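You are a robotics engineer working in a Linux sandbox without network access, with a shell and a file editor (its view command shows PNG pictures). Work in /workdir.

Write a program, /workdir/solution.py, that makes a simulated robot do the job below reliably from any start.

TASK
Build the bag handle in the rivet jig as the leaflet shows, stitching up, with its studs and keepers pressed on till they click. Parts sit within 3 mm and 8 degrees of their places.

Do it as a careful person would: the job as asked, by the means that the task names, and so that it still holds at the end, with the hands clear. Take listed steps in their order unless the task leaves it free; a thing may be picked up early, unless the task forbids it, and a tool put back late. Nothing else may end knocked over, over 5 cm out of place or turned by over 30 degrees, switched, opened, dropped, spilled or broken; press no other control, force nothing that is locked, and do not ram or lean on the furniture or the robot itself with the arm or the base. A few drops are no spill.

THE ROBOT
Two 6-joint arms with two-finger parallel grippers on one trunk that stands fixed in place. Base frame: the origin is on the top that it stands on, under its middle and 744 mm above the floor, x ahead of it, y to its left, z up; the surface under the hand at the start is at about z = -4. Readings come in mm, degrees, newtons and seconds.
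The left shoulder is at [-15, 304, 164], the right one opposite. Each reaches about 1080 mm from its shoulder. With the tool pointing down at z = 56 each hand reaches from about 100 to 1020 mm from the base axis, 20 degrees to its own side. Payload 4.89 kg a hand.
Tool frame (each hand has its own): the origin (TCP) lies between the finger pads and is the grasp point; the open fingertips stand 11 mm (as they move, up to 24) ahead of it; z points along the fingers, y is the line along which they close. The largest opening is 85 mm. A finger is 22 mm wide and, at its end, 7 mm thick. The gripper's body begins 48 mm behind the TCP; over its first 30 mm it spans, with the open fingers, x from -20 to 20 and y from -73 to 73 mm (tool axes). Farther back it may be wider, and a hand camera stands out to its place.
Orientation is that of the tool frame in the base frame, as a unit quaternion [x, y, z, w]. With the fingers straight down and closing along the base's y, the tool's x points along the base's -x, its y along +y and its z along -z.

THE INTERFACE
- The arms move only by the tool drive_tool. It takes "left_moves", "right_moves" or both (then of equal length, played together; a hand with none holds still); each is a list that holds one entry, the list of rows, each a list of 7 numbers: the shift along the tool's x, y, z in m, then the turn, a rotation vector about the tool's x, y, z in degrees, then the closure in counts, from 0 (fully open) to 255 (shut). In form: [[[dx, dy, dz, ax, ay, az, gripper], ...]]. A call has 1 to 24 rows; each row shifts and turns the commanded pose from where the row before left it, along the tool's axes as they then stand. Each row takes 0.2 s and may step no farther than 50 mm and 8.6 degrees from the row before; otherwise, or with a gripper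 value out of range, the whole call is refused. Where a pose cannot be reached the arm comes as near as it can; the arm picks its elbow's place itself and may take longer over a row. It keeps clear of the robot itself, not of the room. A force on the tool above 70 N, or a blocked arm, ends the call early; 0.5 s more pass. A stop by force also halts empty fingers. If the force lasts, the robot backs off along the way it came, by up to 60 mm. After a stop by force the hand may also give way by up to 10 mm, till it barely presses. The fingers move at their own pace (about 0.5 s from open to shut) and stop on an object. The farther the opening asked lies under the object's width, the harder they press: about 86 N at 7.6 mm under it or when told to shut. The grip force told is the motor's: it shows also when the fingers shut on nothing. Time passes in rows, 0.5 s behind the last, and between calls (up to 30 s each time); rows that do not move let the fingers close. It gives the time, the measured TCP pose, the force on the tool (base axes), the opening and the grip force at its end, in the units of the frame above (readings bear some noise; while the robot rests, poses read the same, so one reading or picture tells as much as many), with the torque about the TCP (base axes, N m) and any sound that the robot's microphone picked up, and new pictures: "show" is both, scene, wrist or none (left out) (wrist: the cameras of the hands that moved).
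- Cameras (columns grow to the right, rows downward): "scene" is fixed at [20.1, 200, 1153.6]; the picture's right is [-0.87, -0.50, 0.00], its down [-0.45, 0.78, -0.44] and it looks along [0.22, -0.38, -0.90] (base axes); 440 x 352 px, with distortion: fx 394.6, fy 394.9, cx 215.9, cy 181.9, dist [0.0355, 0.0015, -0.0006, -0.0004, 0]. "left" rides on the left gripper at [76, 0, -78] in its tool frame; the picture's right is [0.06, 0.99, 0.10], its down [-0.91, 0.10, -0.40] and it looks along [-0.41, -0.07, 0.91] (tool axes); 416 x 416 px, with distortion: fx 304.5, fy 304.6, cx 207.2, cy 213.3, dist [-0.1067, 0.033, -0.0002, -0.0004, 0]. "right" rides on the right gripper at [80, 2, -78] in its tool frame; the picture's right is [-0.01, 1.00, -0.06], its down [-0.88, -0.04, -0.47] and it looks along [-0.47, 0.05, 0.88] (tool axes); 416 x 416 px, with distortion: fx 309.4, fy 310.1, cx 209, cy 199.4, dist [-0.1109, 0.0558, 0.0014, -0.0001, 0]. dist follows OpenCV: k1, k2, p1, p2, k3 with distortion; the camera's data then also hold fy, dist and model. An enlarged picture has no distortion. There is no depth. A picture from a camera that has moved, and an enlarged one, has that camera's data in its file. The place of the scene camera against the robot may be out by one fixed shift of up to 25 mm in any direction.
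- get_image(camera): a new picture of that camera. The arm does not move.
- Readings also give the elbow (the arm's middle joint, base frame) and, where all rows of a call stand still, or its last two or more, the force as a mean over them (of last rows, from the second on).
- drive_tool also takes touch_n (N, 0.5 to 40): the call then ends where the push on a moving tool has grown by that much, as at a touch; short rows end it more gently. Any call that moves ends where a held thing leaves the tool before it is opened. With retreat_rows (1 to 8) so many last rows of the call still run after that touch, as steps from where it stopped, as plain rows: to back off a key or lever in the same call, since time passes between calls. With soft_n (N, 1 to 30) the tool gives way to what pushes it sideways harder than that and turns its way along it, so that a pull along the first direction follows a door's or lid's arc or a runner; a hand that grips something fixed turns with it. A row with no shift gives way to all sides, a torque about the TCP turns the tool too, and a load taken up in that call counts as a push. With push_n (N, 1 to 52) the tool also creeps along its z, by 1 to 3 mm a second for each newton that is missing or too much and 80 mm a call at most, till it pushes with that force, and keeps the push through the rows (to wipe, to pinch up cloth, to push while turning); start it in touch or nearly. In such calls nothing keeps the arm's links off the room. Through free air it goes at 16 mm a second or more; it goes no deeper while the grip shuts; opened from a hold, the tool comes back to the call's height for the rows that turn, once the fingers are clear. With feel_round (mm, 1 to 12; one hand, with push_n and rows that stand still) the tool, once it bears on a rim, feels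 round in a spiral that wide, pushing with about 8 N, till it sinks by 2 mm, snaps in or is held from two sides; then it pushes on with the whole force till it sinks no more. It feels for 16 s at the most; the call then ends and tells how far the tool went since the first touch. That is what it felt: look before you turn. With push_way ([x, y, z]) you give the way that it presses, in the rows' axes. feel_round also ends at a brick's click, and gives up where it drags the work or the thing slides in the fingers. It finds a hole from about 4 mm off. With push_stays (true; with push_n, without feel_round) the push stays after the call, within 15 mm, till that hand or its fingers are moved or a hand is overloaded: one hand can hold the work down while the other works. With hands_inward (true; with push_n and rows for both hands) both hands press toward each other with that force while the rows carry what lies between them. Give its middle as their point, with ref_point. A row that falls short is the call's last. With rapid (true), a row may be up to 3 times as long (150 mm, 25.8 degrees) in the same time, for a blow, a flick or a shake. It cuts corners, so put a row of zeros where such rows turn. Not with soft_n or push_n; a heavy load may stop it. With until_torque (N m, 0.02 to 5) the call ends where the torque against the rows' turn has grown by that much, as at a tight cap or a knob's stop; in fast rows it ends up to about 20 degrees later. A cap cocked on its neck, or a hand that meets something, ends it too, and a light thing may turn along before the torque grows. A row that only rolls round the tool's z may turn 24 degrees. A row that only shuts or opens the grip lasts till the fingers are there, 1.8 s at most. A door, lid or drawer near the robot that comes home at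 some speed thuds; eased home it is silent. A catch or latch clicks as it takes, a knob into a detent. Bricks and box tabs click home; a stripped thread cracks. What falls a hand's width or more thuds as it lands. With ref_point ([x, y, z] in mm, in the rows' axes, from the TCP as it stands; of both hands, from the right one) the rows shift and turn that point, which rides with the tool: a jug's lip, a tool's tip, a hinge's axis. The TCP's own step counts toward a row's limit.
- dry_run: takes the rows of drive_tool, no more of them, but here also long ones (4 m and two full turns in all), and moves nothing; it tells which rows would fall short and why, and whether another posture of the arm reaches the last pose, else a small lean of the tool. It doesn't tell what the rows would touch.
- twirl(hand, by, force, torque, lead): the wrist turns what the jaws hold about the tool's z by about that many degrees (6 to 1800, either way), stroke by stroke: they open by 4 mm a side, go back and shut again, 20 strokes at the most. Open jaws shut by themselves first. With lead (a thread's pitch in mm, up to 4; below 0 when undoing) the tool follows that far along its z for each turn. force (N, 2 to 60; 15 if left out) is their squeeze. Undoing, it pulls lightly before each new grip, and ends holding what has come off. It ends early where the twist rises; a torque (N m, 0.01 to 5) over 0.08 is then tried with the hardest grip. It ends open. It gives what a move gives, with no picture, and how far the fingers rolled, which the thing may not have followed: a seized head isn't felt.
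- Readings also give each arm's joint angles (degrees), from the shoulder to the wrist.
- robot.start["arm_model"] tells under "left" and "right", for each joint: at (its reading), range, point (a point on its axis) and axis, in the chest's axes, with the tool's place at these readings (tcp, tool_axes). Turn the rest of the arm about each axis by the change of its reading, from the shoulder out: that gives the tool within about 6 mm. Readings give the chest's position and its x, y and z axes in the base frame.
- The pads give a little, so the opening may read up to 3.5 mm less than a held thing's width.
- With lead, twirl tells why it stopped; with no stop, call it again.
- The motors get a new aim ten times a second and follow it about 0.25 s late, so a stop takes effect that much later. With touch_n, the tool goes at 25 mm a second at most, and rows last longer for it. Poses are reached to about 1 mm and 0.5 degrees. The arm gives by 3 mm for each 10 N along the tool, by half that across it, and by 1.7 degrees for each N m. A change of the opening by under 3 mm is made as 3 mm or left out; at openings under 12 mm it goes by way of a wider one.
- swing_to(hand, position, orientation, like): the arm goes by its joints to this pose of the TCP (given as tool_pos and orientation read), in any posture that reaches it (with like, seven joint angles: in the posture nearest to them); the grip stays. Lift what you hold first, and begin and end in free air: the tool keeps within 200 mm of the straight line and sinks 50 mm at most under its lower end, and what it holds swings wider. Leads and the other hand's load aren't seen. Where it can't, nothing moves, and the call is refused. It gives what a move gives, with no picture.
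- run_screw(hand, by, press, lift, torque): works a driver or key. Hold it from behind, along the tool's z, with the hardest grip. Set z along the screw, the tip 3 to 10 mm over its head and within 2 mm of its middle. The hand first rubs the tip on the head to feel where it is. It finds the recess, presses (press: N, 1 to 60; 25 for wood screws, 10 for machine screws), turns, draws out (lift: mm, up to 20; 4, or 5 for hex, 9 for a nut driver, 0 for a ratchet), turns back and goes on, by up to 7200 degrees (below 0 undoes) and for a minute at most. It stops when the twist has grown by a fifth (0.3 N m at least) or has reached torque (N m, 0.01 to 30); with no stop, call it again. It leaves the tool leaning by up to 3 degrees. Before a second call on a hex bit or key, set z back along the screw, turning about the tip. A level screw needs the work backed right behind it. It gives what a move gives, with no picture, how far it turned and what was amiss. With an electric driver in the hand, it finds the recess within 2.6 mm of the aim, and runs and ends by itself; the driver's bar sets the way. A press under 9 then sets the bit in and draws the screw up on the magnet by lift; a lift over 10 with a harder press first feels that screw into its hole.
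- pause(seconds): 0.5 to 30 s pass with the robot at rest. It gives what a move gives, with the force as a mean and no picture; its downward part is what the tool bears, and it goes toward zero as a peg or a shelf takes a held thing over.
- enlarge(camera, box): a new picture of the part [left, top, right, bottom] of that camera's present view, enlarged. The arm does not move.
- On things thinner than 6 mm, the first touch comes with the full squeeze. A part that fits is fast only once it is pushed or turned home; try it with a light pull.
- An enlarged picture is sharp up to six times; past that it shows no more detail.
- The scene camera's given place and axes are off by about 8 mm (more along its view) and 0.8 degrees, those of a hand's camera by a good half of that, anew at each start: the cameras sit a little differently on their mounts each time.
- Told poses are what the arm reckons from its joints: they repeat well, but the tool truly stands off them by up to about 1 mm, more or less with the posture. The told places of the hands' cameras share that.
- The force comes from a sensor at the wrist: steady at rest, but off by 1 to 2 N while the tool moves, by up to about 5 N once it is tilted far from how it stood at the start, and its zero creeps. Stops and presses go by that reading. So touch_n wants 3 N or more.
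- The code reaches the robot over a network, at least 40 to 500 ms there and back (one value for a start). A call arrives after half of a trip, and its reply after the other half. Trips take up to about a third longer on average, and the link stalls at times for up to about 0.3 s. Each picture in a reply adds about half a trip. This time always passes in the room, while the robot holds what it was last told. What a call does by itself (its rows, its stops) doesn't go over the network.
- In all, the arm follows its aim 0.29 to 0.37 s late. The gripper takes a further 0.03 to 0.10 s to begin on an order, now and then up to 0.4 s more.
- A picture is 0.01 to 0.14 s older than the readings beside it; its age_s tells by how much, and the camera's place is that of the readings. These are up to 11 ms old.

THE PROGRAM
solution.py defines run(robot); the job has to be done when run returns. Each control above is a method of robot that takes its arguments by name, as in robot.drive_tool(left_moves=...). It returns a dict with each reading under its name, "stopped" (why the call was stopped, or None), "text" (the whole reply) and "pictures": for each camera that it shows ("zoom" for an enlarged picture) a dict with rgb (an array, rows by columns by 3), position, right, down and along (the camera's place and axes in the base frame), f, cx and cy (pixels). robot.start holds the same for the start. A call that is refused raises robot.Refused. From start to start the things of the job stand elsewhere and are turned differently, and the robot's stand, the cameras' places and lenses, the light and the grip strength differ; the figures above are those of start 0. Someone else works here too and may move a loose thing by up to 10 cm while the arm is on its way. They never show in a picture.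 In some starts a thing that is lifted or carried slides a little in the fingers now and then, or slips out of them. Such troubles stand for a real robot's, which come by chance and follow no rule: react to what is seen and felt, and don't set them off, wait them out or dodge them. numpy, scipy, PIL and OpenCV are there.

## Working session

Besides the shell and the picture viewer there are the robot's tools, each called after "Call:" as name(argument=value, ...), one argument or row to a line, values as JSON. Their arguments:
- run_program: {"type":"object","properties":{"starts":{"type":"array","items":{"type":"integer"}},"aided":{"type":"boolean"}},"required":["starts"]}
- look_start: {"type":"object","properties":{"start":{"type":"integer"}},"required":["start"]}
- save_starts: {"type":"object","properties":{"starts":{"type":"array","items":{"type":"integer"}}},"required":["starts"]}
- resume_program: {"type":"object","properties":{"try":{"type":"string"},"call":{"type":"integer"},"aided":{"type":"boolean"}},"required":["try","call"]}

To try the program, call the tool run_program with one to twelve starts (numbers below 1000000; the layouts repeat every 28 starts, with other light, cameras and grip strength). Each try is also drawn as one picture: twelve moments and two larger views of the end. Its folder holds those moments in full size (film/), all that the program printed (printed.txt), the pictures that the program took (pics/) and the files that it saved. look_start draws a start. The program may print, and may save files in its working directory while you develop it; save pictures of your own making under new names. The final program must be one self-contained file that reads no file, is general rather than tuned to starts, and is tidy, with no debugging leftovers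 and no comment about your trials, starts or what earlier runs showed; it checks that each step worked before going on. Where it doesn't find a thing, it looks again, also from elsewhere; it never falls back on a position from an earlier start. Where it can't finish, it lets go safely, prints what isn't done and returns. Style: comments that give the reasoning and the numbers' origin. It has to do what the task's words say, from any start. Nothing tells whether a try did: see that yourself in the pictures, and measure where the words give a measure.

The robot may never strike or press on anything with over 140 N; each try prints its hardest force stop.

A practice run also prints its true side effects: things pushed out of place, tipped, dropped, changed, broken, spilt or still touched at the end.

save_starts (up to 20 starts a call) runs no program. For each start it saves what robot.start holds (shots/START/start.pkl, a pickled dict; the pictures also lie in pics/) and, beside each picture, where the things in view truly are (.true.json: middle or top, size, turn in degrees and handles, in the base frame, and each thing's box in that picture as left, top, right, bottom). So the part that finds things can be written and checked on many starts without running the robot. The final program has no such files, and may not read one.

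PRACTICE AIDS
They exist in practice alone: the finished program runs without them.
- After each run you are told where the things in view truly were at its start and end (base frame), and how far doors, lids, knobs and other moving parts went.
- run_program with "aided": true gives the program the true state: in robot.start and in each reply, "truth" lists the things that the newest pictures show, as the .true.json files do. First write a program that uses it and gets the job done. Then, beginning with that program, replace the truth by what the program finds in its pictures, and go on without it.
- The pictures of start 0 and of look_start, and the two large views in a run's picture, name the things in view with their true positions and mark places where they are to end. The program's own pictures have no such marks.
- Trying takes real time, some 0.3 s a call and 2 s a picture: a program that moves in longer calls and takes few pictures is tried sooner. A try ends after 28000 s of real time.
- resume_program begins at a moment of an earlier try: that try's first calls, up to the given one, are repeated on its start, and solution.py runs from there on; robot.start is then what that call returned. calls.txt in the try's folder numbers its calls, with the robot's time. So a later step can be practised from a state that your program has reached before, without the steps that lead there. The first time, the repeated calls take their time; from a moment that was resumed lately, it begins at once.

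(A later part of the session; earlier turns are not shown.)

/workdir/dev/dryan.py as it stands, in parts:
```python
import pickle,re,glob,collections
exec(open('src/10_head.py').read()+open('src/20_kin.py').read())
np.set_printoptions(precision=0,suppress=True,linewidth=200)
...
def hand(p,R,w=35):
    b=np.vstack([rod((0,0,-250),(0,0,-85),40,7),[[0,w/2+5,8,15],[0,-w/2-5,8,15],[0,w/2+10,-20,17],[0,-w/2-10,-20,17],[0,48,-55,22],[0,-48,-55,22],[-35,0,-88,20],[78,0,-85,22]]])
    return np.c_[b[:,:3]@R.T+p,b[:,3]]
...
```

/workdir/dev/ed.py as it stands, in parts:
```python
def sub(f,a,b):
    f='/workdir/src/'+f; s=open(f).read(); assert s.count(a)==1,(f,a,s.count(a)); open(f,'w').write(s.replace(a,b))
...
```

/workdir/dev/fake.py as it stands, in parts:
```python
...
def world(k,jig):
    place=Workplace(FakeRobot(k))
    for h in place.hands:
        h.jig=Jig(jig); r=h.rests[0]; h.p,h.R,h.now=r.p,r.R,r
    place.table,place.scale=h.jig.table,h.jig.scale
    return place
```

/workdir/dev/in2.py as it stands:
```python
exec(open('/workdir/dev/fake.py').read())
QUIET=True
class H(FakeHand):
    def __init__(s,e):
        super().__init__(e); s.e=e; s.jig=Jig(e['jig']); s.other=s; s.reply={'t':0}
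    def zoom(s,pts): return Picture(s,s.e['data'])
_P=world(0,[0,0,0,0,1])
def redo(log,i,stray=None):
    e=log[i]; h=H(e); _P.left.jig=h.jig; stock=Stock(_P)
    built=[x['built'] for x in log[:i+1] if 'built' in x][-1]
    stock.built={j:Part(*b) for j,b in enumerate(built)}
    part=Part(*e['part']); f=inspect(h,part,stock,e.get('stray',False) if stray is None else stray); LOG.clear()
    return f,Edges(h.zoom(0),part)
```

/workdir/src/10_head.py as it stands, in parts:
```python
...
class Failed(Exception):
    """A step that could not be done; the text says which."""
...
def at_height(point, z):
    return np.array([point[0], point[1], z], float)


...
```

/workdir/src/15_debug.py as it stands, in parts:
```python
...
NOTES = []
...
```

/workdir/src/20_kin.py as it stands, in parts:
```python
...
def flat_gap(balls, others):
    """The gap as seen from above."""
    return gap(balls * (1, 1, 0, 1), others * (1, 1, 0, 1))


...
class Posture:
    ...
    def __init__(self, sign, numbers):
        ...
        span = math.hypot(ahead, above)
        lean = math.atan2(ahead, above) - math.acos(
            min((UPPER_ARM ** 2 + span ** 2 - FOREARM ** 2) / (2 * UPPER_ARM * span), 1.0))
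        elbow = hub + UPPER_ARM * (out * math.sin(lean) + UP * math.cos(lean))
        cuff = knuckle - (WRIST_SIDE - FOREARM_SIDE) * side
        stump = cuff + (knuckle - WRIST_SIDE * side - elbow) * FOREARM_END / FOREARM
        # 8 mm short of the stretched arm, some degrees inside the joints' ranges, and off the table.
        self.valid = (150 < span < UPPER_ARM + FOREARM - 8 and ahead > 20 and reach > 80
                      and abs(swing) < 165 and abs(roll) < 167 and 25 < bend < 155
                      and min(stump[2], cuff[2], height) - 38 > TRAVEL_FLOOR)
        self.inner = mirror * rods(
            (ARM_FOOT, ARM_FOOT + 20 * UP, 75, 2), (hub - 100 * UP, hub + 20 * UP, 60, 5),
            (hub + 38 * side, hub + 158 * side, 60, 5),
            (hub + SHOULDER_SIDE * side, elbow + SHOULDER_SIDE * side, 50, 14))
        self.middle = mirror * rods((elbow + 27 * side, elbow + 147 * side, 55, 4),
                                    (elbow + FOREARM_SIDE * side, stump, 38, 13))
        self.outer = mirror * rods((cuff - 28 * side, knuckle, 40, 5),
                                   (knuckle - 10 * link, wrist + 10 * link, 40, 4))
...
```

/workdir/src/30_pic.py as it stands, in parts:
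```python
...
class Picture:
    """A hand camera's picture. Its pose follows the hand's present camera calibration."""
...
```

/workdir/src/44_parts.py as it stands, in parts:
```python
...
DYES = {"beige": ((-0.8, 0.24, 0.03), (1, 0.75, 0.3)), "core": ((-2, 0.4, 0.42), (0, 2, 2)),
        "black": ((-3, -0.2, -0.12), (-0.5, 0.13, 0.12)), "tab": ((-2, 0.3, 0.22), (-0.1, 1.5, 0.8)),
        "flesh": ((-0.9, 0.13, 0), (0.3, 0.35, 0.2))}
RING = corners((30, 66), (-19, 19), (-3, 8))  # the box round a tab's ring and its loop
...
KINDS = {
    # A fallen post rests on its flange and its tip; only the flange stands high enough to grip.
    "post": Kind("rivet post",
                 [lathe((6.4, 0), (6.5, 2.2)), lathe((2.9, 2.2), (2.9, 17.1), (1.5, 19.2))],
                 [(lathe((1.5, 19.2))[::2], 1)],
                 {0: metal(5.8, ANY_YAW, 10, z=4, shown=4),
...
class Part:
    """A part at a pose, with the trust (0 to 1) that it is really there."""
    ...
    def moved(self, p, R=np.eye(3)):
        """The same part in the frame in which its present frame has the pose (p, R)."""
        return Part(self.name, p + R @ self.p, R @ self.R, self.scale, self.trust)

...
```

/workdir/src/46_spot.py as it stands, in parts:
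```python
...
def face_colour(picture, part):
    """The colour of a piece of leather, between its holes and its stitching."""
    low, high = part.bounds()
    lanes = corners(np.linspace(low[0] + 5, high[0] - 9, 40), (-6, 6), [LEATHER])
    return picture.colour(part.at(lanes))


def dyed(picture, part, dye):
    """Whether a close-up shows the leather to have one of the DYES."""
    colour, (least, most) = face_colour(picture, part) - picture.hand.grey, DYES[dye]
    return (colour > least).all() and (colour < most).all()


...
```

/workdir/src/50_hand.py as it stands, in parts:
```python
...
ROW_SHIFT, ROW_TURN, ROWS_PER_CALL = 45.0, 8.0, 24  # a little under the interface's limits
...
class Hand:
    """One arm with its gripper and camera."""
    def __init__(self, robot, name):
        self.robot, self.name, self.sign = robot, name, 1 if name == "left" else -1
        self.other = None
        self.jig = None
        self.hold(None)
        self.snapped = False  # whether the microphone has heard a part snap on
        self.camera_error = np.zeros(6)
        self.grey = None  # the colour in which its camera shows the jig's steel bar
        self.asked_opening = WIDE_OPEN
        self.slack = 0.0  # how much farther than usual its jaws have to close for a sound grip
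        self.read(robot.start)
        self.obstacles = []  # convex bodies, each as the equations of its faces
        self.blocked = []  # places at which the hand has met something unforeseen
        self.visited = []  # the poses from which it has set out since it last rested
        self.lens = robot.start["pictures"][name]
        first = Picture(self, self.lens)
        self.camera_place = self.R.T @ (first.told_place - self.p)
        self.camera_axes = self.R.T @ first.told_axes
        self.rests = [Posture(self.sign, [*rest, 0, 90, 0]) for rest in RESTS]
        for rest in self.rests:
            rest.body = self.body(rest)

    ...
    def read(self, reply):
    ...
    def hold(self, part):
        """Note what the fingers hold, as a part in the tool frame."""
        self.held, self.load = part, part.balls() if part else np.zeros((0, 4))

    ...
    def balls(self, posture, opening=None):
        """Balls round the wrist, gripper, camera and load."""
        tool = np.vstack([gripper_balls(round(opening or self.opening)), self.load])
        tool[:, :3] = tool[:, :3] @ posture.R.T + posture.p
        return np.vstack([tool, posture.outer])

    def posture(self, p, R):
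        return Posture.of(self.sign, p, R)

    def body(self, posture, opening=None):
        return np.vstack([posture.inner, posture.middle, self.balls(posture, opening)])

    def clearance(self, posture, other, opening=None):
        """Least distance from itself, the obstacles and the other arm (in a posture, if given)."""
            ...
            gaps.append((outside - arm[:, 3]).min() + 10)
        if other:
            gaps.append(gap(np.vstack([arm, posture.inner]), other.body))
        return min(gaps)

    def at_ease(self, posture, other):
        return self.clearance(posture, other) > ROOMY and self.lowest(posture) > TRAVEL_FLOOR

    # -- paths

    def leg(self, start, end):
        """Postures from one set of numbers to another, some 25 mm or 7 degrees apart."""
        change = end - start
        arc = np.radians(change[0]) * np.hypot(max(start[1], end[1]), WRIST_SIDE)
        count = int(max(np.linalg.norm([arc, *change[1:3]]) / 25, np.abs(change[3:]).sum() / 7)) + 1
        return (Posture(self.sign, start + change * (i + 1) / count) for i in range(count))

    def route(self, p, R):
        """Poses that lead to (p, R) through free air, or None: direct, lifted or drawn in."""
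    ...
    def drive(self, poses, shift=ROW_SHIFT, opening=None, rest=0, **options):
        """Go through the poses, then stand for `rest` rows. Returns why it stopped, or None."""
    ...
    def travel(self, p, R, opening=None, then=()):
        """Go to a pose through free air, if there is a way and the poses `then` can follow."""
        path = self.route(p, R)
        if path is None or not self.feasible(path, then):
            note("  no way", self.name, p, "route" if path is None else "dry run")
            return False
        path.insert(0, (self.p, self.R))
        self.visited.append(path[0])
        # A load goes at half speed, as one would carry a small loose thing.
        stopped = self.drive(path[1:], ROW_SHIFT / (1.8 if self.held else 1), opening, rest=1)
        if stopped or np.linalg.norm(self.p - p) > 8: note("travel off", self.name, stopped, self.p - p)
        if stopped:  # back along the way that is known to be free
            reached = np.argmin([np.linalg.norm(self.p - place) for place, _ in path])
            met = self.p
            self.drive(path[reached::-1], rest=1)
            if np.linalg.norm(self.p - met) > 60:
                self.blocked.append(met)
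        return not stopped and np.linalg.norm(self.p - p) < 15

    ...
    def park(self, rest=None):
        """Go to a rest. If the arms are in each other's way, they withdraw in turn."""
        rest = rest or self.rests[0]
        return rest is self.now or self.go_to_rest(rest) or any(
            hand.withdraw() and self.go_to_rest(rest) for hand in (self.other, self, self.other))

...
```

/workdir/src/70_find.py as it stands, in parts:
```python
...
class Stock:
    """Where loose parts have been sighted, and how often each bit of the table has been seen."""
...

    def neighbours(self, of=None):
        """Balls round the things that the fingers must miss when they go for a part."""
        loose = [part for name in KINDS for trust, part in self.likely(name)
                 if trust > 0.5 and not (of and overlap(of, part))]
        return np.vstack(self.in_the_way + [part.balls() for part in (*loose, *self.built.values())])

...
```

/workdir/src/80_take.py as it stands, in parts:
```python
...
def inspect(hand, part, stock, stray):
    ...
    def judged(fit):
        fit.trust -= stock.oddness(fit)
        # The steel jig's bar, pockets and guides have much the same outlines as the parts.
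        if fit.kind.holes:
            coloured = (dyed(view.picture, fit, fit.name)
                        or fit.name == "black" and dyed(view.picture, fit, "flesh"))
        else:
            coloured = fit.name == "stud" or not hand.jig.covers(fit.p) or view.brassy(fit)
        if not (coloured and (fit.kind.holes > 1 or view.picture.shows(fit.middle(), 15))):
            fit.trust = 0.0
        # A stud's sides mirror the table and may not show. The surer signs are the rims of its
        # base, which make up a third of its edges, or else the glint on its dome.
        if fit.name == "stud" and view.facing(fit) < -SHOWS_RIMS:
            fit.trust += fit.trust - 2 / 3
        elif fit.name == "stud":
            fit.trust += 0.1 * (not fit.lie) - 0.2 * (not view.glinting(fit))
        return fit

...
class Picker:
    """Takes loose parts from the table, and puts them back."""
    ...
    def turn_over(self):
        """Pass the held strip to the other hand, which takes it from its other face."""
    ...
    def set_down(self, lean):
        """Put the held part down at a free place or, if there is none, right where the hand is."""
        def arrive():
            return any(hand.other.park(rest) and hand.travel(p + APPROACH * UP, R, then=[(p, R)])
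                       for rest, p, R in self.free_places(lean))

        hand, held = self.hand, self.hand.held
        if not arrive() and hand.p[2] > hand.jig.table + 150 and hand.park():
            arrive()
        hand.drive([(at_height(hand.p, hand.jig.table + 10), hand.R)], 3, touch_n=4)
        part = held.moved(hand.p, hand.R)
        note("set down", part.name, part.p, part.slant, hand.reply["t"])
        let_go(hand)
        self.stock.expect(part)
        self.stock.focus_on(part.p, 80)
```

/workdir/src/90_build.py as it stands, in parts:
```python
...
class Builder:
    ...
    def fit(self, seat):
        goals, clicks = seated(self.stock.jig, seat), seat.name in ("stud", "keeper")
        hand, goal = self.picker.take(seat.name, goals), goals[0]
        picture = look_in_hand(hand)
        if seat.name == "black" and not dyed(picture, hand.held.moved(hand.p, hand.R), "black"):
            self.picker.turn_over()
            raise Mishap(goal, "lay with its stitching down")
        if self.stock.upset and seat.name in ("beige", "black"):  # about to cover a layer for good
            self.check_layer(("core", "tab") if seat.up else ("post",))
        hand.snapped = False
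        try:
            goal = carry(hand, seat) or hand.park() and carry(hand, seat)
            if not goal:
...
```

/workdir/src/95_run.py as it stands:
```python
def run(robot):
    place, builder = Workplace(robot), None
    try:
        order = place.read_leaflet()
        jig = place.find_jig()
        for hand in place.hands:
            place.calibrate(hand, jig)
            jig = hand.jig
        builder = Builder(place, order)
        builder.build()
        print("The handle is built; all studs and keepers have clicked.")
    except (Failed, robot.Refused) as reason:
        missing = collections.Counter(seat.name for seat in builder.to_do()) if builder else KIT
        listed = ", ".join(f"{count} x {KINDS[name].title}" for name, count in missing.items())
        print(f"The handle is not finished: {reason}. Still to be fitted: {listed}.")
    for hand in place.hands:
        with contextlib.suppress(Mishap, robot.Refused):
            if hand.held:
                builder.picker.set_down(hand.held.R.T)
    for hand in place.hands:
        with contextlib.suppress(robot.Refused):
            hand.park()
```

```bash
cd /workdir && cat dev/fake.py dev/common.py | head -90; cat > /tmp/c1.py <<'EOF'
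exec(open('/workdir/dev/in2.py').read())
import glob
for f in sorted(glob.glob('/workdir/runs/0[34]*/log.pkl')):
    log=pickle.load(open(f,'rb'))
    for i,e in enumerate(log):
        if e['tag'] in('hover','held') and 'fit' in e and e['fit'][0]=='black' and e.get('grey') is not None and (e['fit'][4]>0.6 or '230' in f and i==93):
            h=H(e); pic=Picture(h,e['data']); part=Part(*e['fit'][:4])
            c=face_colour(pic,part)-e['grey']
            if not dyed(pic,part,'black'): print(f[14:27],i,e['tag'],e['hand'],c,e['grey'],round(e['fit'][4],2))
EOF
python3 /tmp/c1.py | tail -90
```

```text
exec(open('/workdir/dev/common.py').read())
class FakeRobot:
    def __init__(s,k): s.start=pickle.load(open(f'/workdir/shots/{k}/start.pkl','rb'))
def world(k,jig):
    place=Workplace(FakeRobot(k))
    for h in place.hands:
        h.jig=Jig(jig); r=h.rests[0]; h.p,h.R,h.now=r.p,r.R,r
    place.table,place.scale=h.jig.table,h.jig.scale
    return place
import pickle,glob,re,json,os,sys,time
for f in sorted(glob.glob('/workdir/src/*.py')): exec(compile(open(f).read(),f,'exec'))
np.set_printoptions(precision=2,suppress=True,linewidth=200)
class FakeHand:
    def __init__(s,e): s.p,s.R,s.opening=e['p'],e['R'],e['opening']; s.camera_error=np.array(e.get('error',np.zeros(6))); s.grey=e.get('grey'); s.name=e['hand']; s.sign=1 if s.name=='left' else -1
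def pic_of(e): return Picture(FakeHand(e),e['data'])
def surveys(pat='runs/009_*'):
    for f in sorted(glob.glob('/workdir/'+pat+'/**/survey.pkl',recursive=True)):
        log,truth=pickle.load(open(f,'rb')); yield int(re.search(r'start(\d+)',f)[1]),log,truth
def tile(ims,cols,out='/workdir/out/a.png',labels=None):
    ims=[np.ascontiguousarray(np.uint8(np.clip(i if i.ndim==3 else np.dstack([i]*3),0,255))[:,:,::-1]) for i in ims]
    h=max(i.shape[0] for i in ims); w=max(i.shape[1] for i in ims)
    ims=[cv2.copyMakeBorder(i,0,h-i.shape[0]+1,0,w-i.shape[1]+1,cv2.BORDER_CONSTANT) for i in ims]
    if labels:
        for i,l in zip(ims,labels): cv2.putText(i,str(l),(2,11),0,0.38,(0,255,255),1)
    while len(ims)%cols: ims.append(ims[0]*0)
    cv2.imwrite(out,np.vstack([np.hstack(ims[i:i+cols]) for i in range(0,len(ims),cols)]))
_T={}
def truth_of(s):
    if not _T:
        def add(k,t):
            L=_T.setdefault(k%28,[])
            if not any(o['name']==t['name'] and apart(o['centre'],t['centre'])<4 for o in L): L.append(t)
        for k in os.listdir('/workdir/shots'):
            for t in json.load(open(f'/workdir/shots/{k}/pics/000_scene.true.json'))['things']: add(int(k),t)
        for k,log,tr in surveys('runs/*'):
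            for t in tr: add(k,t)
    return _T[s%28]
def logs(pat):
    for f in sorted(glob.glob('/workdir/runs/'+pat+'/log.pkl')): yield f.split('/')[-2],pickle.load(open(f,'rb'))
def draw(E,part,size=300,col=(0,255,0)):
    P=E.picture; k=size/416; im=cv2.resize(P.rgb,(size,size),interpolation=cv2.INTER_AREA if k<1 else cv2.INTER_CUBIC)
    im=np.uint8(255*(im/255.)**0.7)
    pts,n=E.outline(part)
    for u,v in np.int32(np.round((P.project(part.at(pts))+.5)*k-.5)).clip(0,size-1): im[v,u]=col
    return im
037_start13/l 37 hover left [-0.19  0.25  0.09] [ 4.88 -0.04  0.  ] 0.98
037_start13/l 38 held left [-0.36  0.26  0.09] [ 4.88 -0.04  0.  ] 0.8
037_start16/l 59 hover left [-0.27  0.29  0.11] [ 4.92  0.   -0.04] 1.0
037_start16/l 60 held left [-0.38  0.28  0.11] [ 4.92  0.   -0.04] 0.85
038_start13/l 57 hover left [-0.12  0.25  0.09] [ 4.88 -0.04  0.  ] 1.0
038_start13/l 58 hover left [-0.11  0.25  0.09] [ 4.88 -0.04  0.  ] 1.0
038_start13/l 59 held left [-0.41  0.26  0.09] [ 4.88 -0.04  0.  ] 0.84
038_start9/lo 160 hover right [-0.43  0.22  0.11] [ 4.98  0.04 -0.06] 0.65
038_start9/lo 161 hover right [-0.45  0.22  0.11] [ 4.98  0.04 -0.06] 1.0
038_start9/lo 162 hover right [-0.52  0.22  0.11] [ 4.98  0.04 -0.06] 0.99
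038_start9/lo 163 held right [-0.72  0.22  0.11] [ 4.98  0.04 -0.06] 0.86
039_start10/l 161 hover right [-0.29  0.27  0.14] [4.76 0.01 0.07] 0.93
039_start10/l 162 held right [-0.72  0.28  0.14] [4.76 0.01 0.07] 0.81
039_start16/l 134 hover right [-0.59  0.3   0.11] [ 4.81 -0.05 -0.07] 0.99
039_start16/l 137 hover left [-0.38  0.3   0.11] [ 4.93  0.   -0.04] 1.0
039_start16/l 138 held left [-0.5   0.29  0.11] [ 4.93  0.   -0.04] 0.66
039_start16/l 148 hover right [-0.37  0.29  0.11] [ 4.81 -0.05 -0.07] 1.0
039_start16/l 149 hover right [-0.31  0.29  0.11] [ 4.81 -0.05 -0.07] 1.0
039_start16/l 150 held right [-0.44  0.28  0.11] [ 4.81 -0.05 -0.07] 0.76
039_start4/lo 130 hover left [-0.02  0.27  0.1 ] [ 4.7  -0.06 -0.04] 0.79
039_start4/lo 131 hover left [-0.07  0.29  0.1 ] [ 4.7  -0.06 -0.04] 1.0
039_start4/lo 132 hover left [-0.08  0.28  0.1 ] [ 4.7  -0.06 -0.04] 0.98
039_start4/lo 133 held left [-0.19  0.29  0.11] [ 4.7  -0.06 -0.04] 0.89
040_start203/ 82 hover right [-0.46  0.32  0.14] [4.88 0.08 0.06] 1.0
040_start203/ 83 hover right [-0.44  0.32  0.14] [4.88 0.08 0.06] 1.0
040_start203/ 84 held right [-0.62  0.3   0.14] [4.88 0.08 0.06] 0.9
040_start204/ 122 hover left [-0.21  0.25  0.14] [ 4.76 -0.06 -0.01] 1.0
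040_start204/ 123 hover left [-0.12  0.25  0.13] [ 4.76 -0.06 -0.01] 0.99
040_start204/ 124 held left [-0.3   0.24  0.14] [ 4.76 -0.06 -0.01] 0.79
040_start204/ 127 hover right [-0.06  0.24  0.13] [ 4.53 -0.05 -0.01] 1.0
040_start204/ 128 hover right [-0.07  0.24  0.13] [ 4.53 -0.05 -0.01] 1.0
040_start204/ 129 held right [-0.11  0.23  0.13] [ 4.53 -0.05 -0.01] 0.8
046_start207/ 78 held right [-0.41  0.01  0.01] [ 4.8  -0.04  0.02] 0.93
048_start227/ 86 hover left [-0.21  0.28  0.13] [ 4.62  0.03 -0.04] 1.0
048_start227/ 87 hover left [-0.18  0.28  0.13] [ 4.62  0.03 -0.04] 1.0
048_start227/ 88 held left [-0.36  0.28  0.13] [ 4.62  0.03 -0.04] 0.76
048_start227/ 101 hover right [-0.09  0.27  0.12] [ 4.55  0.02 -0.02] 0.98
048_start227/ 102 hover right [-0.19  0.28  0.13] [ 4.55  0.02 -0.02] 1.0
048_start227/ 103 held right [-0.31  0.27  0.13] [ 4.55  0.02 -0.02] 0.79
048_start230/ 93 hover left [-0.3   0.36  0.13] [4.84 0.14 0.03] 0.0
048_start230/ 185 hover left [-0.24  0.35  0.13] [4.84 0.14 0.03] 1.0
048_start230/ 186 hover left [-0.23  0.35  0.12] [4.84 0.14 0.03] 0.99
048_start230/ 187 held left [-0.4   0.35  0.13] [4.84 0.14 0.03] 0.73
```

```bash
cd /workdir && cat > /tmp/c2.py <<'EOF'
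exec(open('/workdir/dev/in2.py').read())
import glob
D=collections.defaultdict(list)
for f in sorted(glob.glob('/workdir/runs/0[34]*/log.pkl')):
    log=pickle.load(open(f,'rb'))
    for i,e in enumerate(log):
        if e['tag'] in('hover','held','check') and 'fit' in e and KINDS[e['fit'][0]].holes and e.get('grey') is not None and (e['fit'][4]>0.72 or e['tag']=='check' and e['fit'][4]>0.5):
            h=H(e); pic=Picture(h,e['data']); part=Part(*e['fit'][:4])
            c=face_colour(pic,part)-e['grey']
            n=part.name
            if n=='black' and c[1]>0.16: n='flesh'
            D[n,e['tag']].append((c,f[14:26],i,e['hand']))
pickle.dump(D,open('/tmp/dyes.pkl','wb'))
for k in sorted(D):
    C=np.array([d[0] for d in D[k]])
    print(k,len(C),'min',C.min(0),'p2',np.percentile(C,2,0),'p98',np.percentile(C,98,0),'max',C.max(0),DYES[k[0]])
# beige vs flesh in the same run
for run in sorted({d[1] for d in D['flesh','hover']}):
    print(run,[(d[3],d[0]) for d in D['flesh','hover'] if d[1]==run][:1],[(d[3],d[0]) for d in D['beige','hover'] if d[1]==run][:1])
EOF
python3 /tmp/c2.py
```

```text
('beige', 'check') 46 min [-0.39  0.32  0.1 ] p2 [-0.26  0.33  0.11] p98 [0.26 0.54 0.18] max [0.3  0.56 0.18] ((-0.8, 0.24, 0.03), (1, 0.75, 0.3))
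('beige', 'held') 117 min [-0.48  0.34  0.1 ] p2 [-0.36  0.35  0.11] p98 [0.15 0.55 0.19] max [0.24 0.58 0.2 ] ((-0.8, 0.24, 0.03), (1, 0.75, 0.3))
('beige', 'hover') 91 min [-0.28  0.34  0.1 ] p2 [-0.25  0.35  0.11] p98 [0.27 0.53 0.19] max [0.32 0.56 0.19] ((-0.8, 0.24, 0.03), (1, 0.75, 0.3))
('black', 'check') 45 min [-1.29 -0.06 -0.03] p2 [-1.25 -0.06 -0.02] p98 [-0.66 -0.    0.01] max [-0.63  0.    0.01] ((-3, -0.2, -0.12), (-0.5, 0.13, 0.12))
('black', 'held') 105 min [-1.65 -0.07 -0.04] p2 [-1.58 -0.06 -0.02] p98 [-0.74  0.01  0.01] max [-0.41  0.02  0.02] ((-3, -0.2, -0.12), (-0.5, 0.13, 0.12))
('black', 'hover') 77 min [-1.44 -0.04 -0.01] p2 [-1.39 -0.04 -0.01] p98 [-0.76  0.    0.01] max [-0.73  0.01  0.02] ((-3, -0.2, -0.12), (-0.5, 0.13, 0.12))
('core', 'check') 103 min [-1.18  0.52  0.53] p2 [-1.12  0.56  0.57] p98 [-0.57  1.4   1.06] max [-0.56  1.48  1.09] ((-2, 0.4, 0.42), (0, 2, 2))
('core', 'held') 101 min [-1.32  0.46  0.35] p2 [-1.29  0.51  0.56] p98 [-0.7   1.43  1.05] max [-0.62  1.46  1.14] ((-2, 0.4, 0.42), (0, 2, 2))
('core', 'hover') 71 min [-1.34  0.54  0.59] p2 [-1.25  0.58  0.6 ] p98 [-0.48  1.42  1.03] max [-0.47  1.51  1.1 ] ((-2, 0.4, 0.42), (0, 2, 2))
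('flesh', 'held') 13 min [-0.72  0.22  0.09] p2 [-0.72  0.22  0.09] p98 [-0.13  0.34  0.14] max [-0.11  0.35  0.14] ((-0.9, 0.13, 0), (0.3, 0.35, 0.2))
('flesh', 'hover') 26 min [-0.59  0.22  0.09] p2 [-0.56  0.22  0.09] p98 [-0.04  0.35  0.14] max [-0.02  0.35  0.14] ((-0.9, 0.13, 0), (0.3, 0.35, 0.2))
('tab', 'check') 196 min [-1.21  0.38  0.18] p2 [-1.17  0.5   0.28] p98 [-0.55  1.08  0.56] max [0.   1.21 0.59] ((-2, 0.3, 0.22), (-0.1, 1.5, 0.8))
('tab', 'held') 202 min [-1.7   0.31  0.21] p2 [-1.46  0.37  0.25] p98 [-0.47  1.11  0.56] max [-0.36  1.22  0.59] ((-2, 0.3, 0.22), (-0.1, 1.5, 0.8))
('tab', 'hover') 195 min [-1.56  0.44  0.32] p2 [-1.3   0.54  0.36] p98 [-0.43  1.1   0.56] max [-0.27  1.31  0.59] ((-2, 0.3, 0.22), (-0.1, 1.5, 0.8))
037_start13/ [('left', array([-0.19,  0.25,  0.09], dtype=float32))] [('left', array([0.12, 0.41, 0.11], dtype=float32))]
037_start16/ [('left', array([-0.27,  0.29,  0.11], dtype=float32))] [('left', array([-0.13,  0.48,  0.14], dtype=float32))]
038_start13/ [('left', array([-0.12,  0.25,  0.09], dtype=float32))] []
038_start9/l [('right', array([-0.45,  0.22,  0.11], dtype=float32))] [('left', array([-0.25,  0.37,  0.15], dtype=float32))]
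039_start10/ [('right', array([-0.29,  0.27,  0.14], dtype=float32))] [('left', array([0.08, 0.46, 0.19], dtype=float32))]
039_start16/ [('right', array([-0.59,  0.3 ,  0.11], dtype=float32))] [('left', array([-0.04,  0.47,  0.14], dtype=float32))]
039_start4/l [('left', array([-0.02,  0.27,  0.1 ], dtype=float32))] [('left', array([0.25, 0.48, 0.13], dtype=float32))]
040_start203 [('right', array([-0.46,  0.32,  0.14], dtype=float32))] [('left', array([-0.04,  0.52,  0.19], dtype=float32))]
040_start204 [('left', array([-0.21,  0.25,  0.14], dtype=float32))] [('left', array([0.11, 0.39, 0.17], dtype=float32))]
048_start227 [('left', array([-0.21,  0.28,  0.13], dtype=float32))] [('left', array([0.13, 0.47, 0.17], dtype=float32))]
048_start230 [('left', array([-0.24,  0.35,  0.13], dtype=float32))] [('left', array([0.02, 0.56, 0.15], dtype=float32))]
```

```bash
cd /workdir && grep -c "travel off" runs/0[34]*/notes.txt | grep -v ":0"; grep  "travel off\|leant" runs/04*/notes.txt | grep -v start230 | cut -c1-230 | head -30; cat src/60_cell.py | sed -n 1,60p
```

```text
runs/033_start0/notes.txt:1
runs/036_start10/notes.txt:4
runs/048_start230/notes.txt:13
runs/043_start208/notes.txt:   >> 2376.8 the right forearm leant on something, up to 70 N
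runs/043_start208/notes.txt:   >> 2379.9 the right forearm leant on something, up to 70 N
runs/044_start208/notes.txt:   >> 2390.5 the left forearm leant on something, up to 71 N | stopped in row 4 (left hand): the arm was blocked (forearm on something outside)
runs/044_start208/notes.txt:   >> 2396.3 the left forearm leant on something, up to 6 N
runs/044_start208/notes.txt:   >> 2397.4 the left forearm leant on something, up to 4 N
runs/044_start208/notes.txt:   >> 2399.2 the left forearm leant on something, up to 4 N
runs/046_start207/notes.txt:   >> 913.1 the right forearm leant on something, up to 51 N
runs/046_start207/notes.txt:   >> 914.7 the right forearm leant on something, up to 81 N | stopped in row 1 (right hand): the arm was blocked (forearm on something outside)
# ---------------------------------------------------------------------------------------------
# Getting to know the workplace
# ---------------------------------------------------------------------------------------------
TOLD_TABLE = -4.0  # the table's height to within 10 mm, until it has been measured
TABLE = np.array([[-110.0, -770.0], [780.0, 740.0]])  # corners of the area to be searched
OVERHANG = 70.0  # the arms may pass the table's sides by this much; walls and shelves stand off more
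HOVER = 85.0  # with the TCP this high over a thing, the hand camera looks right at it


def cube(middle, half, height=0.0):
    return middle + corners((-half, half), (-half, half), (0, height))


def in_sight(place, points, balls, spare=8.0):
    """Which of the points can be seen from `place` past the balls."""
    rays = points - place
    length = np.linalg.norm(rays, axis=1, keepdims=True)
    centres = balls[:, :3] - place
    along = (rays / length @ centres.T)
    across = (centres ** 2).sum(1) - along ** 2
    return ~((along > 0) & (along < length) & (across < (balls[:, 3] + spare) ** 2)).any(1)


class Workplace:
    """Both hands and what they have learnt about the leaflet and the jig."""

    def __init__(self, robot):
        self.left, self.right = self.hands = Hand(robot, "left"), Hand(robot, "right")
        self.left.other, self.right.other = self.right, self.left
        self.table, self.scale = TOLD_TABLE, 1.0
        self.leaflet = None
        self.borders = np.zeros((0, 4))  # of the table, as planes that face inward

    def table_view(self, picture, z, grain=2.0):
        """A top view of the table, in which the robot and the leaflet count as unseen."""
        frame = picture.on_level(corners(*[(0, len(picture.rgb))] * 2), z)[:, :2].clip(*TABLE)
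        low, high = frame.min(0), frame.max(0)
        view = TopView(picture, at_height((low + high) / 2, z), (high - low) / 2 + 10, grain)
        coarse = view.points[::4, ::4]
        free = self.unhidden(picture, coarse.reshape(-1, 3), picture.hand.other.now)
        free = np.kron(free.reshape(coarse.shape[:2]), np.ones((4, 4), bool))
        view.seen &= free[:view.seen.shape[0], :view.seen.shape[1]]
        return view

    def on_table(self, points, margin):
        return (points @ self.borders[:, :3].T + self.borders[:, 3] > margin).all(1)

    def unhidden(self, picture, points, other_arm):
        hand = picture.hand
        own = hand.posture(picture.tool_p, picture.tool_R)
        balls = np.vstack([own.inner, own.middle, other_arm.body, MAST])
        free = picture.shows(points) & self.on_table(points, 5)
        free[free] = in_sight(picture.pose()[0], points[free], balls)
        screen = np.float32(picture.cover([self.leaflet]) | picture.fingers())
        return free & (picture.sample(screen, picture.project(points)) == 0)

    def side_border(self, picture, outward):
        """The plane at which the table's wood ends, or the picture does, in a direction."""
        start = at_height(picture.tool_p, self.table) - 100 * outward
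        view = TopView(picture, start + 250 * outward, (250, 200), 5, bearing(outward))
```

```bash
cd /workdir && cat > /tmp/e1.py <<'EOF'
exec(open('/workdir/dev/ed.py').read())
sub('20_kin.py','''                      and abs(swing) < 165 and abs(roll) < 167 and 25 < bend < 155
''','''                      and abs(swing) < 165 and abs(pitch) < 130 and 25 < bend < 155 and abs(roll) < 167
''')
sub('44_parts.py','''"flesh": ((-0.9, 0.13, 0), (0.3, 0.35, 0.2))}''','''"flesh": ((-1.1, 0.13, 0), (0.3, 0.44, 0.2))}''')
sub('90_build.py','''if seat.name == "black" and not dyed(picture, hand.held.moved(hand.p, hand.R), "black"):''','''if seat.name == "black" and dyed(picture, hand.held.moved(hand.p, hand.R), "flesh"):''')
sub('80_take.py','''            coloured = (dyed(view.picture, fit, fit.name)
                        or fit.name == "black" and dyed(view.picture, fit, "flesh"))
''','''            overturned = fit.name == "black" and dyed(view.picture, fit, "flesh")
            coloured = dyed(view.picture, fit, fit.name) or overturned and not stock.plain_at(fit.p)
''')
sub('70_find.py','''    def neighbours(self, of=None):''','''    def plain_at(self, point):
        """Whether the plain strip, which looks much like bare flesh, has lain there all along."""
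        return any(other.name == "beige" and other.trust > 0.6 and other not in self.strays
                   and flat_gap(other.balls(), np.r_[point, 0][None]) < 0 for other in self.sightings)

    def neighbours(self, of=None):''')
sub('80_take.py','''        if not arrive() and hand.p[2] > hand.jig.table + 150 and hand.park():
            arrive()
        hand.drive([(at_height(hand.p, hand.jig.table + 10), hand.R)], 3, touch_n=4)
''','''        if not (arrive() or hand.p[2] > hand.jig.table + 150 and hand.park() and arrive()
                or hand.can_descend(hand.jig.table + 25)):
            raise Failed(f"the {held.kind.title} cannot be put down")
        hand.drive([(at_height(hand.p, hand.jig.table + 10), hand.R)], 3, touch_n=4)
''')
sub('50_hand.py','''    # -- paths
''','''    def can_descend(self, height):
        """Whether the hand points down and has the room to go straight down to that height."""
        way = np.linspace(self.p, at_height(self.p, height), 12)
        return self.R[2, 2] < -0.4 and all(
            self.clearance(self.posture(p, self.R), self.other.now) > 0 for p in way)

    # -- paths
''')
sub('95_run.py','''contextlib.suppress(Mishap, robot.Refused)''','''contextlib.suppress(Failed, Mishap, robot.Refused)''')
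sub('95_run.py','''contextlib.suppress(robot.Refused)''','''contextlib.suppress(Failed, Mishap, robot.Refused)''')
sub('50_hand.py','''        self.visited = []  # the poses''','''        self.knocks = 0  # how many of its last ways, in a row, have ended like that
        self.visited = []  # the poses''')
sub('50_hand.py','''        path = self.route(p, R)
        if path is None or''','''        if self.knocks > 2:
            raise Failed(f"the {self.name} arm keeps meeting something that was not seen")
        path = self.route(p, R)
        if path is None or''')
sub('50_hand.py','''        # A load goes at half speed, as one would carry a small loose thing.
        stopped = self.drive(path[1:], ROW_SHIFT / (1.8 if self.held else 1), opening, rest=1)
''','''        # A load goes at half speed, as one would carry a small loose thing; after a knock the hand
        # feels its way.
        care = dict(touch_n=15) if self.knocks else {}
        stopped = self.drive(path[1:], ROW_SHIFT / (1.8 if self.held else 1), opening, rest=1, **care)
        self.knocks = self.knocks + 1 if stopped else 0
''')
sub('50_hand.py','''            self.drive(path[reached::-1], rest=1)
''','''            self.drive(path[reached::-1], ROW_SHIFT / 4, rest=1)
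''')
EOF
cat dev/ed.py; python3 /tmp/e1.py && cat dev/mk.sh && dev/mk.sh dev/main_y.py; grep "travel off" runs/033_start0/notes.txt runs/036_start10/notes.txt | cut -c1-250
```

```text
def sub(f,a,b):
    f='/workdir/src/'+f; s=open(f).read(); assert s.count(a)==1,(f,a,s.count(a)); open(f,'w').write(s.replace(a,b))
def cut(f,a,b,new):
    f='/workdir/src/'+f; s=open(f).read(); assert s.count(a)==1,(f,a,s.count(a)); i=s.index(a); j=s.index(b,i) if b else len(s); open(f,'w').write(s[:i]+new+s[j:])
#!/bin/bash
# mk.sh main.py : build solution.py from the parts plus a main
cd /workdir; cat src/*.py $1 > solution.py; python3 -m py_compile solution.py
runs/033_start0/notes.txt:travel off left stopped in row 4 (left hand): the arm was blocked (arm near the other arm); the commanded pose is now the measured one [ 19.51 -33.53 -64.16]
runs/036_start10/notes.txt:travel off left stopped in row 3 (left hand): the force on the tool passed its limit at 86 N (the readings are from after the stop); the commanded pose is now the measured one [-108.92 -313.04 -300.4 ]
runs/036_start10/notes.txt:travel off left stopped in row 3 (left hand): the force on the tool passed its limit at 83 N (the readings are from after the stop); the commanded pose is now the measured one [-108.82 -312.54 -300.  ]
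runs/036_start10/notes.txt:travel off left stopped in row 3 (left hand): the force on the tool passed its limit at 86 N (the readings are from after the stop); the commanded pose is now the measured one [-109.22 -312.44 -299.6 ]
runs/036_start10/notes.txt:travel off left stopped in row 3 (left hand): the force on the tool passed its limit at 73 N (the readings are from after the stop); the commanded pose is now the measured one [ -0.2    0.2  -55.49]
```

```bash
cd /workdir && cat > /tmp/h1.py <<'EOF'
exec(open('/workdir/dev/fake.py').read())
QUIET=True
log=pickle.load(open('/workdir/runs/048_start230/log.pkl','rb'))
def put(h,p,R):
    h.p,h.R=p,R; h.now=h.posture(p,R); h.now.body=h.body(h.now)
def travel(h,p,R,opening=None,then=()):
    if h.route(p,R) is None: return False
    h.visited.append((h.p,h.R))
    if opening: h.opening=opening
    put(h,p,R); return True
def drive(h,poses,shift=0,opening=None,rest=0,**k):
    if opening is not None: h.opening=opening
    if poses: put(h,*poses[-1])
Hand.travel=travel; Hand.drive=drive; Hand.snap=lambda s:None
def clasp(h,w): h.opening=25; h.gripping=True
Hand.clasp=clasp
keep=lambda *a,**k:None
for seed in range(int(sys.argv[1]),int(sys.argv[2])):
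    P=world(seed%20,log[187]['jig']); st=Stock(P); st.dice=np.random.default_rng(seed); pk=Picker(P,st)
    g=pk.hand=P.hands[seed%2]; g.opening=25
    g.hold(Part('black',np.array([[73,0,-73][seed%3],0,22.]),np.diag([-1.,1,-1]),1.0))
    t=time.time(); pk.turn_over(); t=time.time()-t
    h=pk.hand
    print(seed,NOTES[-2],h is not g,g.now.numbers,h.now.numbers,round(t,1),g.park(),h.park())
EOF
python3 /tmp/h1.py 0 12 > /tmp/o1 & python3 /tmp/h1.py 12 24; wait; cat /tmp/o1
```

```text
12 turn over 411 True [-50.23 468.13 292.8   89.56  90.41  79.68] [ 33.93 475.06 261.67 -90.46  74.1   79.55] 5.2 True True
13 turn over 425 True [-44.65 231.75 322.02  68.08  84.42 -60.26] [   4.75  371.27  137.82 -119.9    48.18  101.  ] 5.1 True True
14 turn over 396 True [  27.16  453.39  211.79 -111.14   65.61  -38.59] [-50.16 410.11 285.63  70.8   87.23 149.52] 5.0 True True
15 turn over 398 True [-47.86 415.94 256.1  106.41  82.64  28.54] [  27.9   460.64  295.54  -71.77   63.56 -145.27] 4.9 True True
16 turn over 474 True [-40.89 432.18 254.22  86.03  81.18  53.16] [ 16.84 559.83 169.28 -94.67  57.2   51.23] 5.0 True True
17 turn over 396 True [-54.42 433.26 256.11  88.18 100.65 -98.21] [ 20.65 507.77 226.64 -91.95  66.89 -99.31] 4.8 True True
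18 turn over 406 True [-43.57 446.8  399.66  78.18  70.18  14.39] [  28.66  422.95  147.2  -103.51   55.63   10.73] 5.0 True True
19 turn over 451 True [-53.62 444.87 332.11  78.4   83.97  34.84] [  34.17  398.88  153.68 -102.76   64.95   30.6 ] 5.1 True True
20 turn over 417 True [ -50.66  445.12  249.98   81.49   92.19 -103.4 ] [ 23.22 501.96 144.82 -99.39  65.07  72.29] 5.0 True True
21 turn over 412 True [-46.79 390.16 343.62  86.45 105.58  -5.52] [ -2.66 685.2  235.67 -94.12  56.23  -8.77] 4.9 True True
22 turn over 447 True [   5.31  547.65  129.42 -110.75   52.29    7.65] [ -50.73  354.16  228.9    73.64   95.6  -157.66] 4.9 True True
23 turn over 428 True [  16.83  586.24  300.09 -103.82   55.3    19.64] [ -52.15  454.72  288.42   78.67   89.83 -152.42] 4.8 True True
0 turn over 407 True [-57.94 449.59 288.96  78.6  110.8   67.64] [  15.23  533.28  147.   -101.43   68.87   59.37] 5.5 True True
1 turn over 405 True [-38.86 252.38 273.17  93.63  95.28  35.19] [ -7.32 608.39 249.77 -85.22  49.2   38.65] 5.1 True True
2 turn over 416 True [  28.8   370.54  286.02 -103.89   60.79    7.7 ] [ -64.66  376.25  270.69   77.84   95.79 -164.17] 5.1 True True
3 turn over 410 True [-43.27 389.35 261.98 100.79  99.91  24.01] [   3.98  658.6   240.82  -77.87   61.35 -148.23] 5.0 True True
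4 turn over 440 True [-48.64 440.08 430.33  72.14  84.32  21.42] [  20.91  464.97  183.11 -111.06   58.11   11.75] 5.1 True True
5 turn over 390 True [  18.92  636.93  273.35 -101.28   68.37  -47.27] [-45.19 497.13 275.19  79.5   94.18 137.71] 4.8 True True
6 turn over 422 True [-46.54 455.21 354.53  78.09  83.01  48.48] [  29.29  449.96  139.44 -102.94   66.16 -135.36] 5.1 True True
7 turn over 397 True [-53.72 359.91 280.24  89.09  82.61 -12.52] [ 25.02 385.43 197.64 -91.12  53.91 -13.06] 5.1 True True
8 turn over 418 True [   3.41  582.66  202.34 -112.29   64.72  -16.87] [-61.55 401.32 268.44  66.9  119.03   4.75] 5.1 True True
9 turn over 417 True [-52.48 396.41 353.3   78.33  90.47   5.43] [  17.16  460.51  161.8  -104.12   55.98   -2.68] 4.8 True True
10 turn over 428 True [  2.24 717.76 229.65 -99.86  55.24  -8.13] [-38.38 422.46 239.16  81.91  90.97  -2.33] 5.0 True True
11 turn over 378 True [ 18.93 568.01 341.24 -88.41  67.79 -50.1 ] [-46.98 451.36 232.23  91.48  95.83 -50.86] 4.7 True True
```

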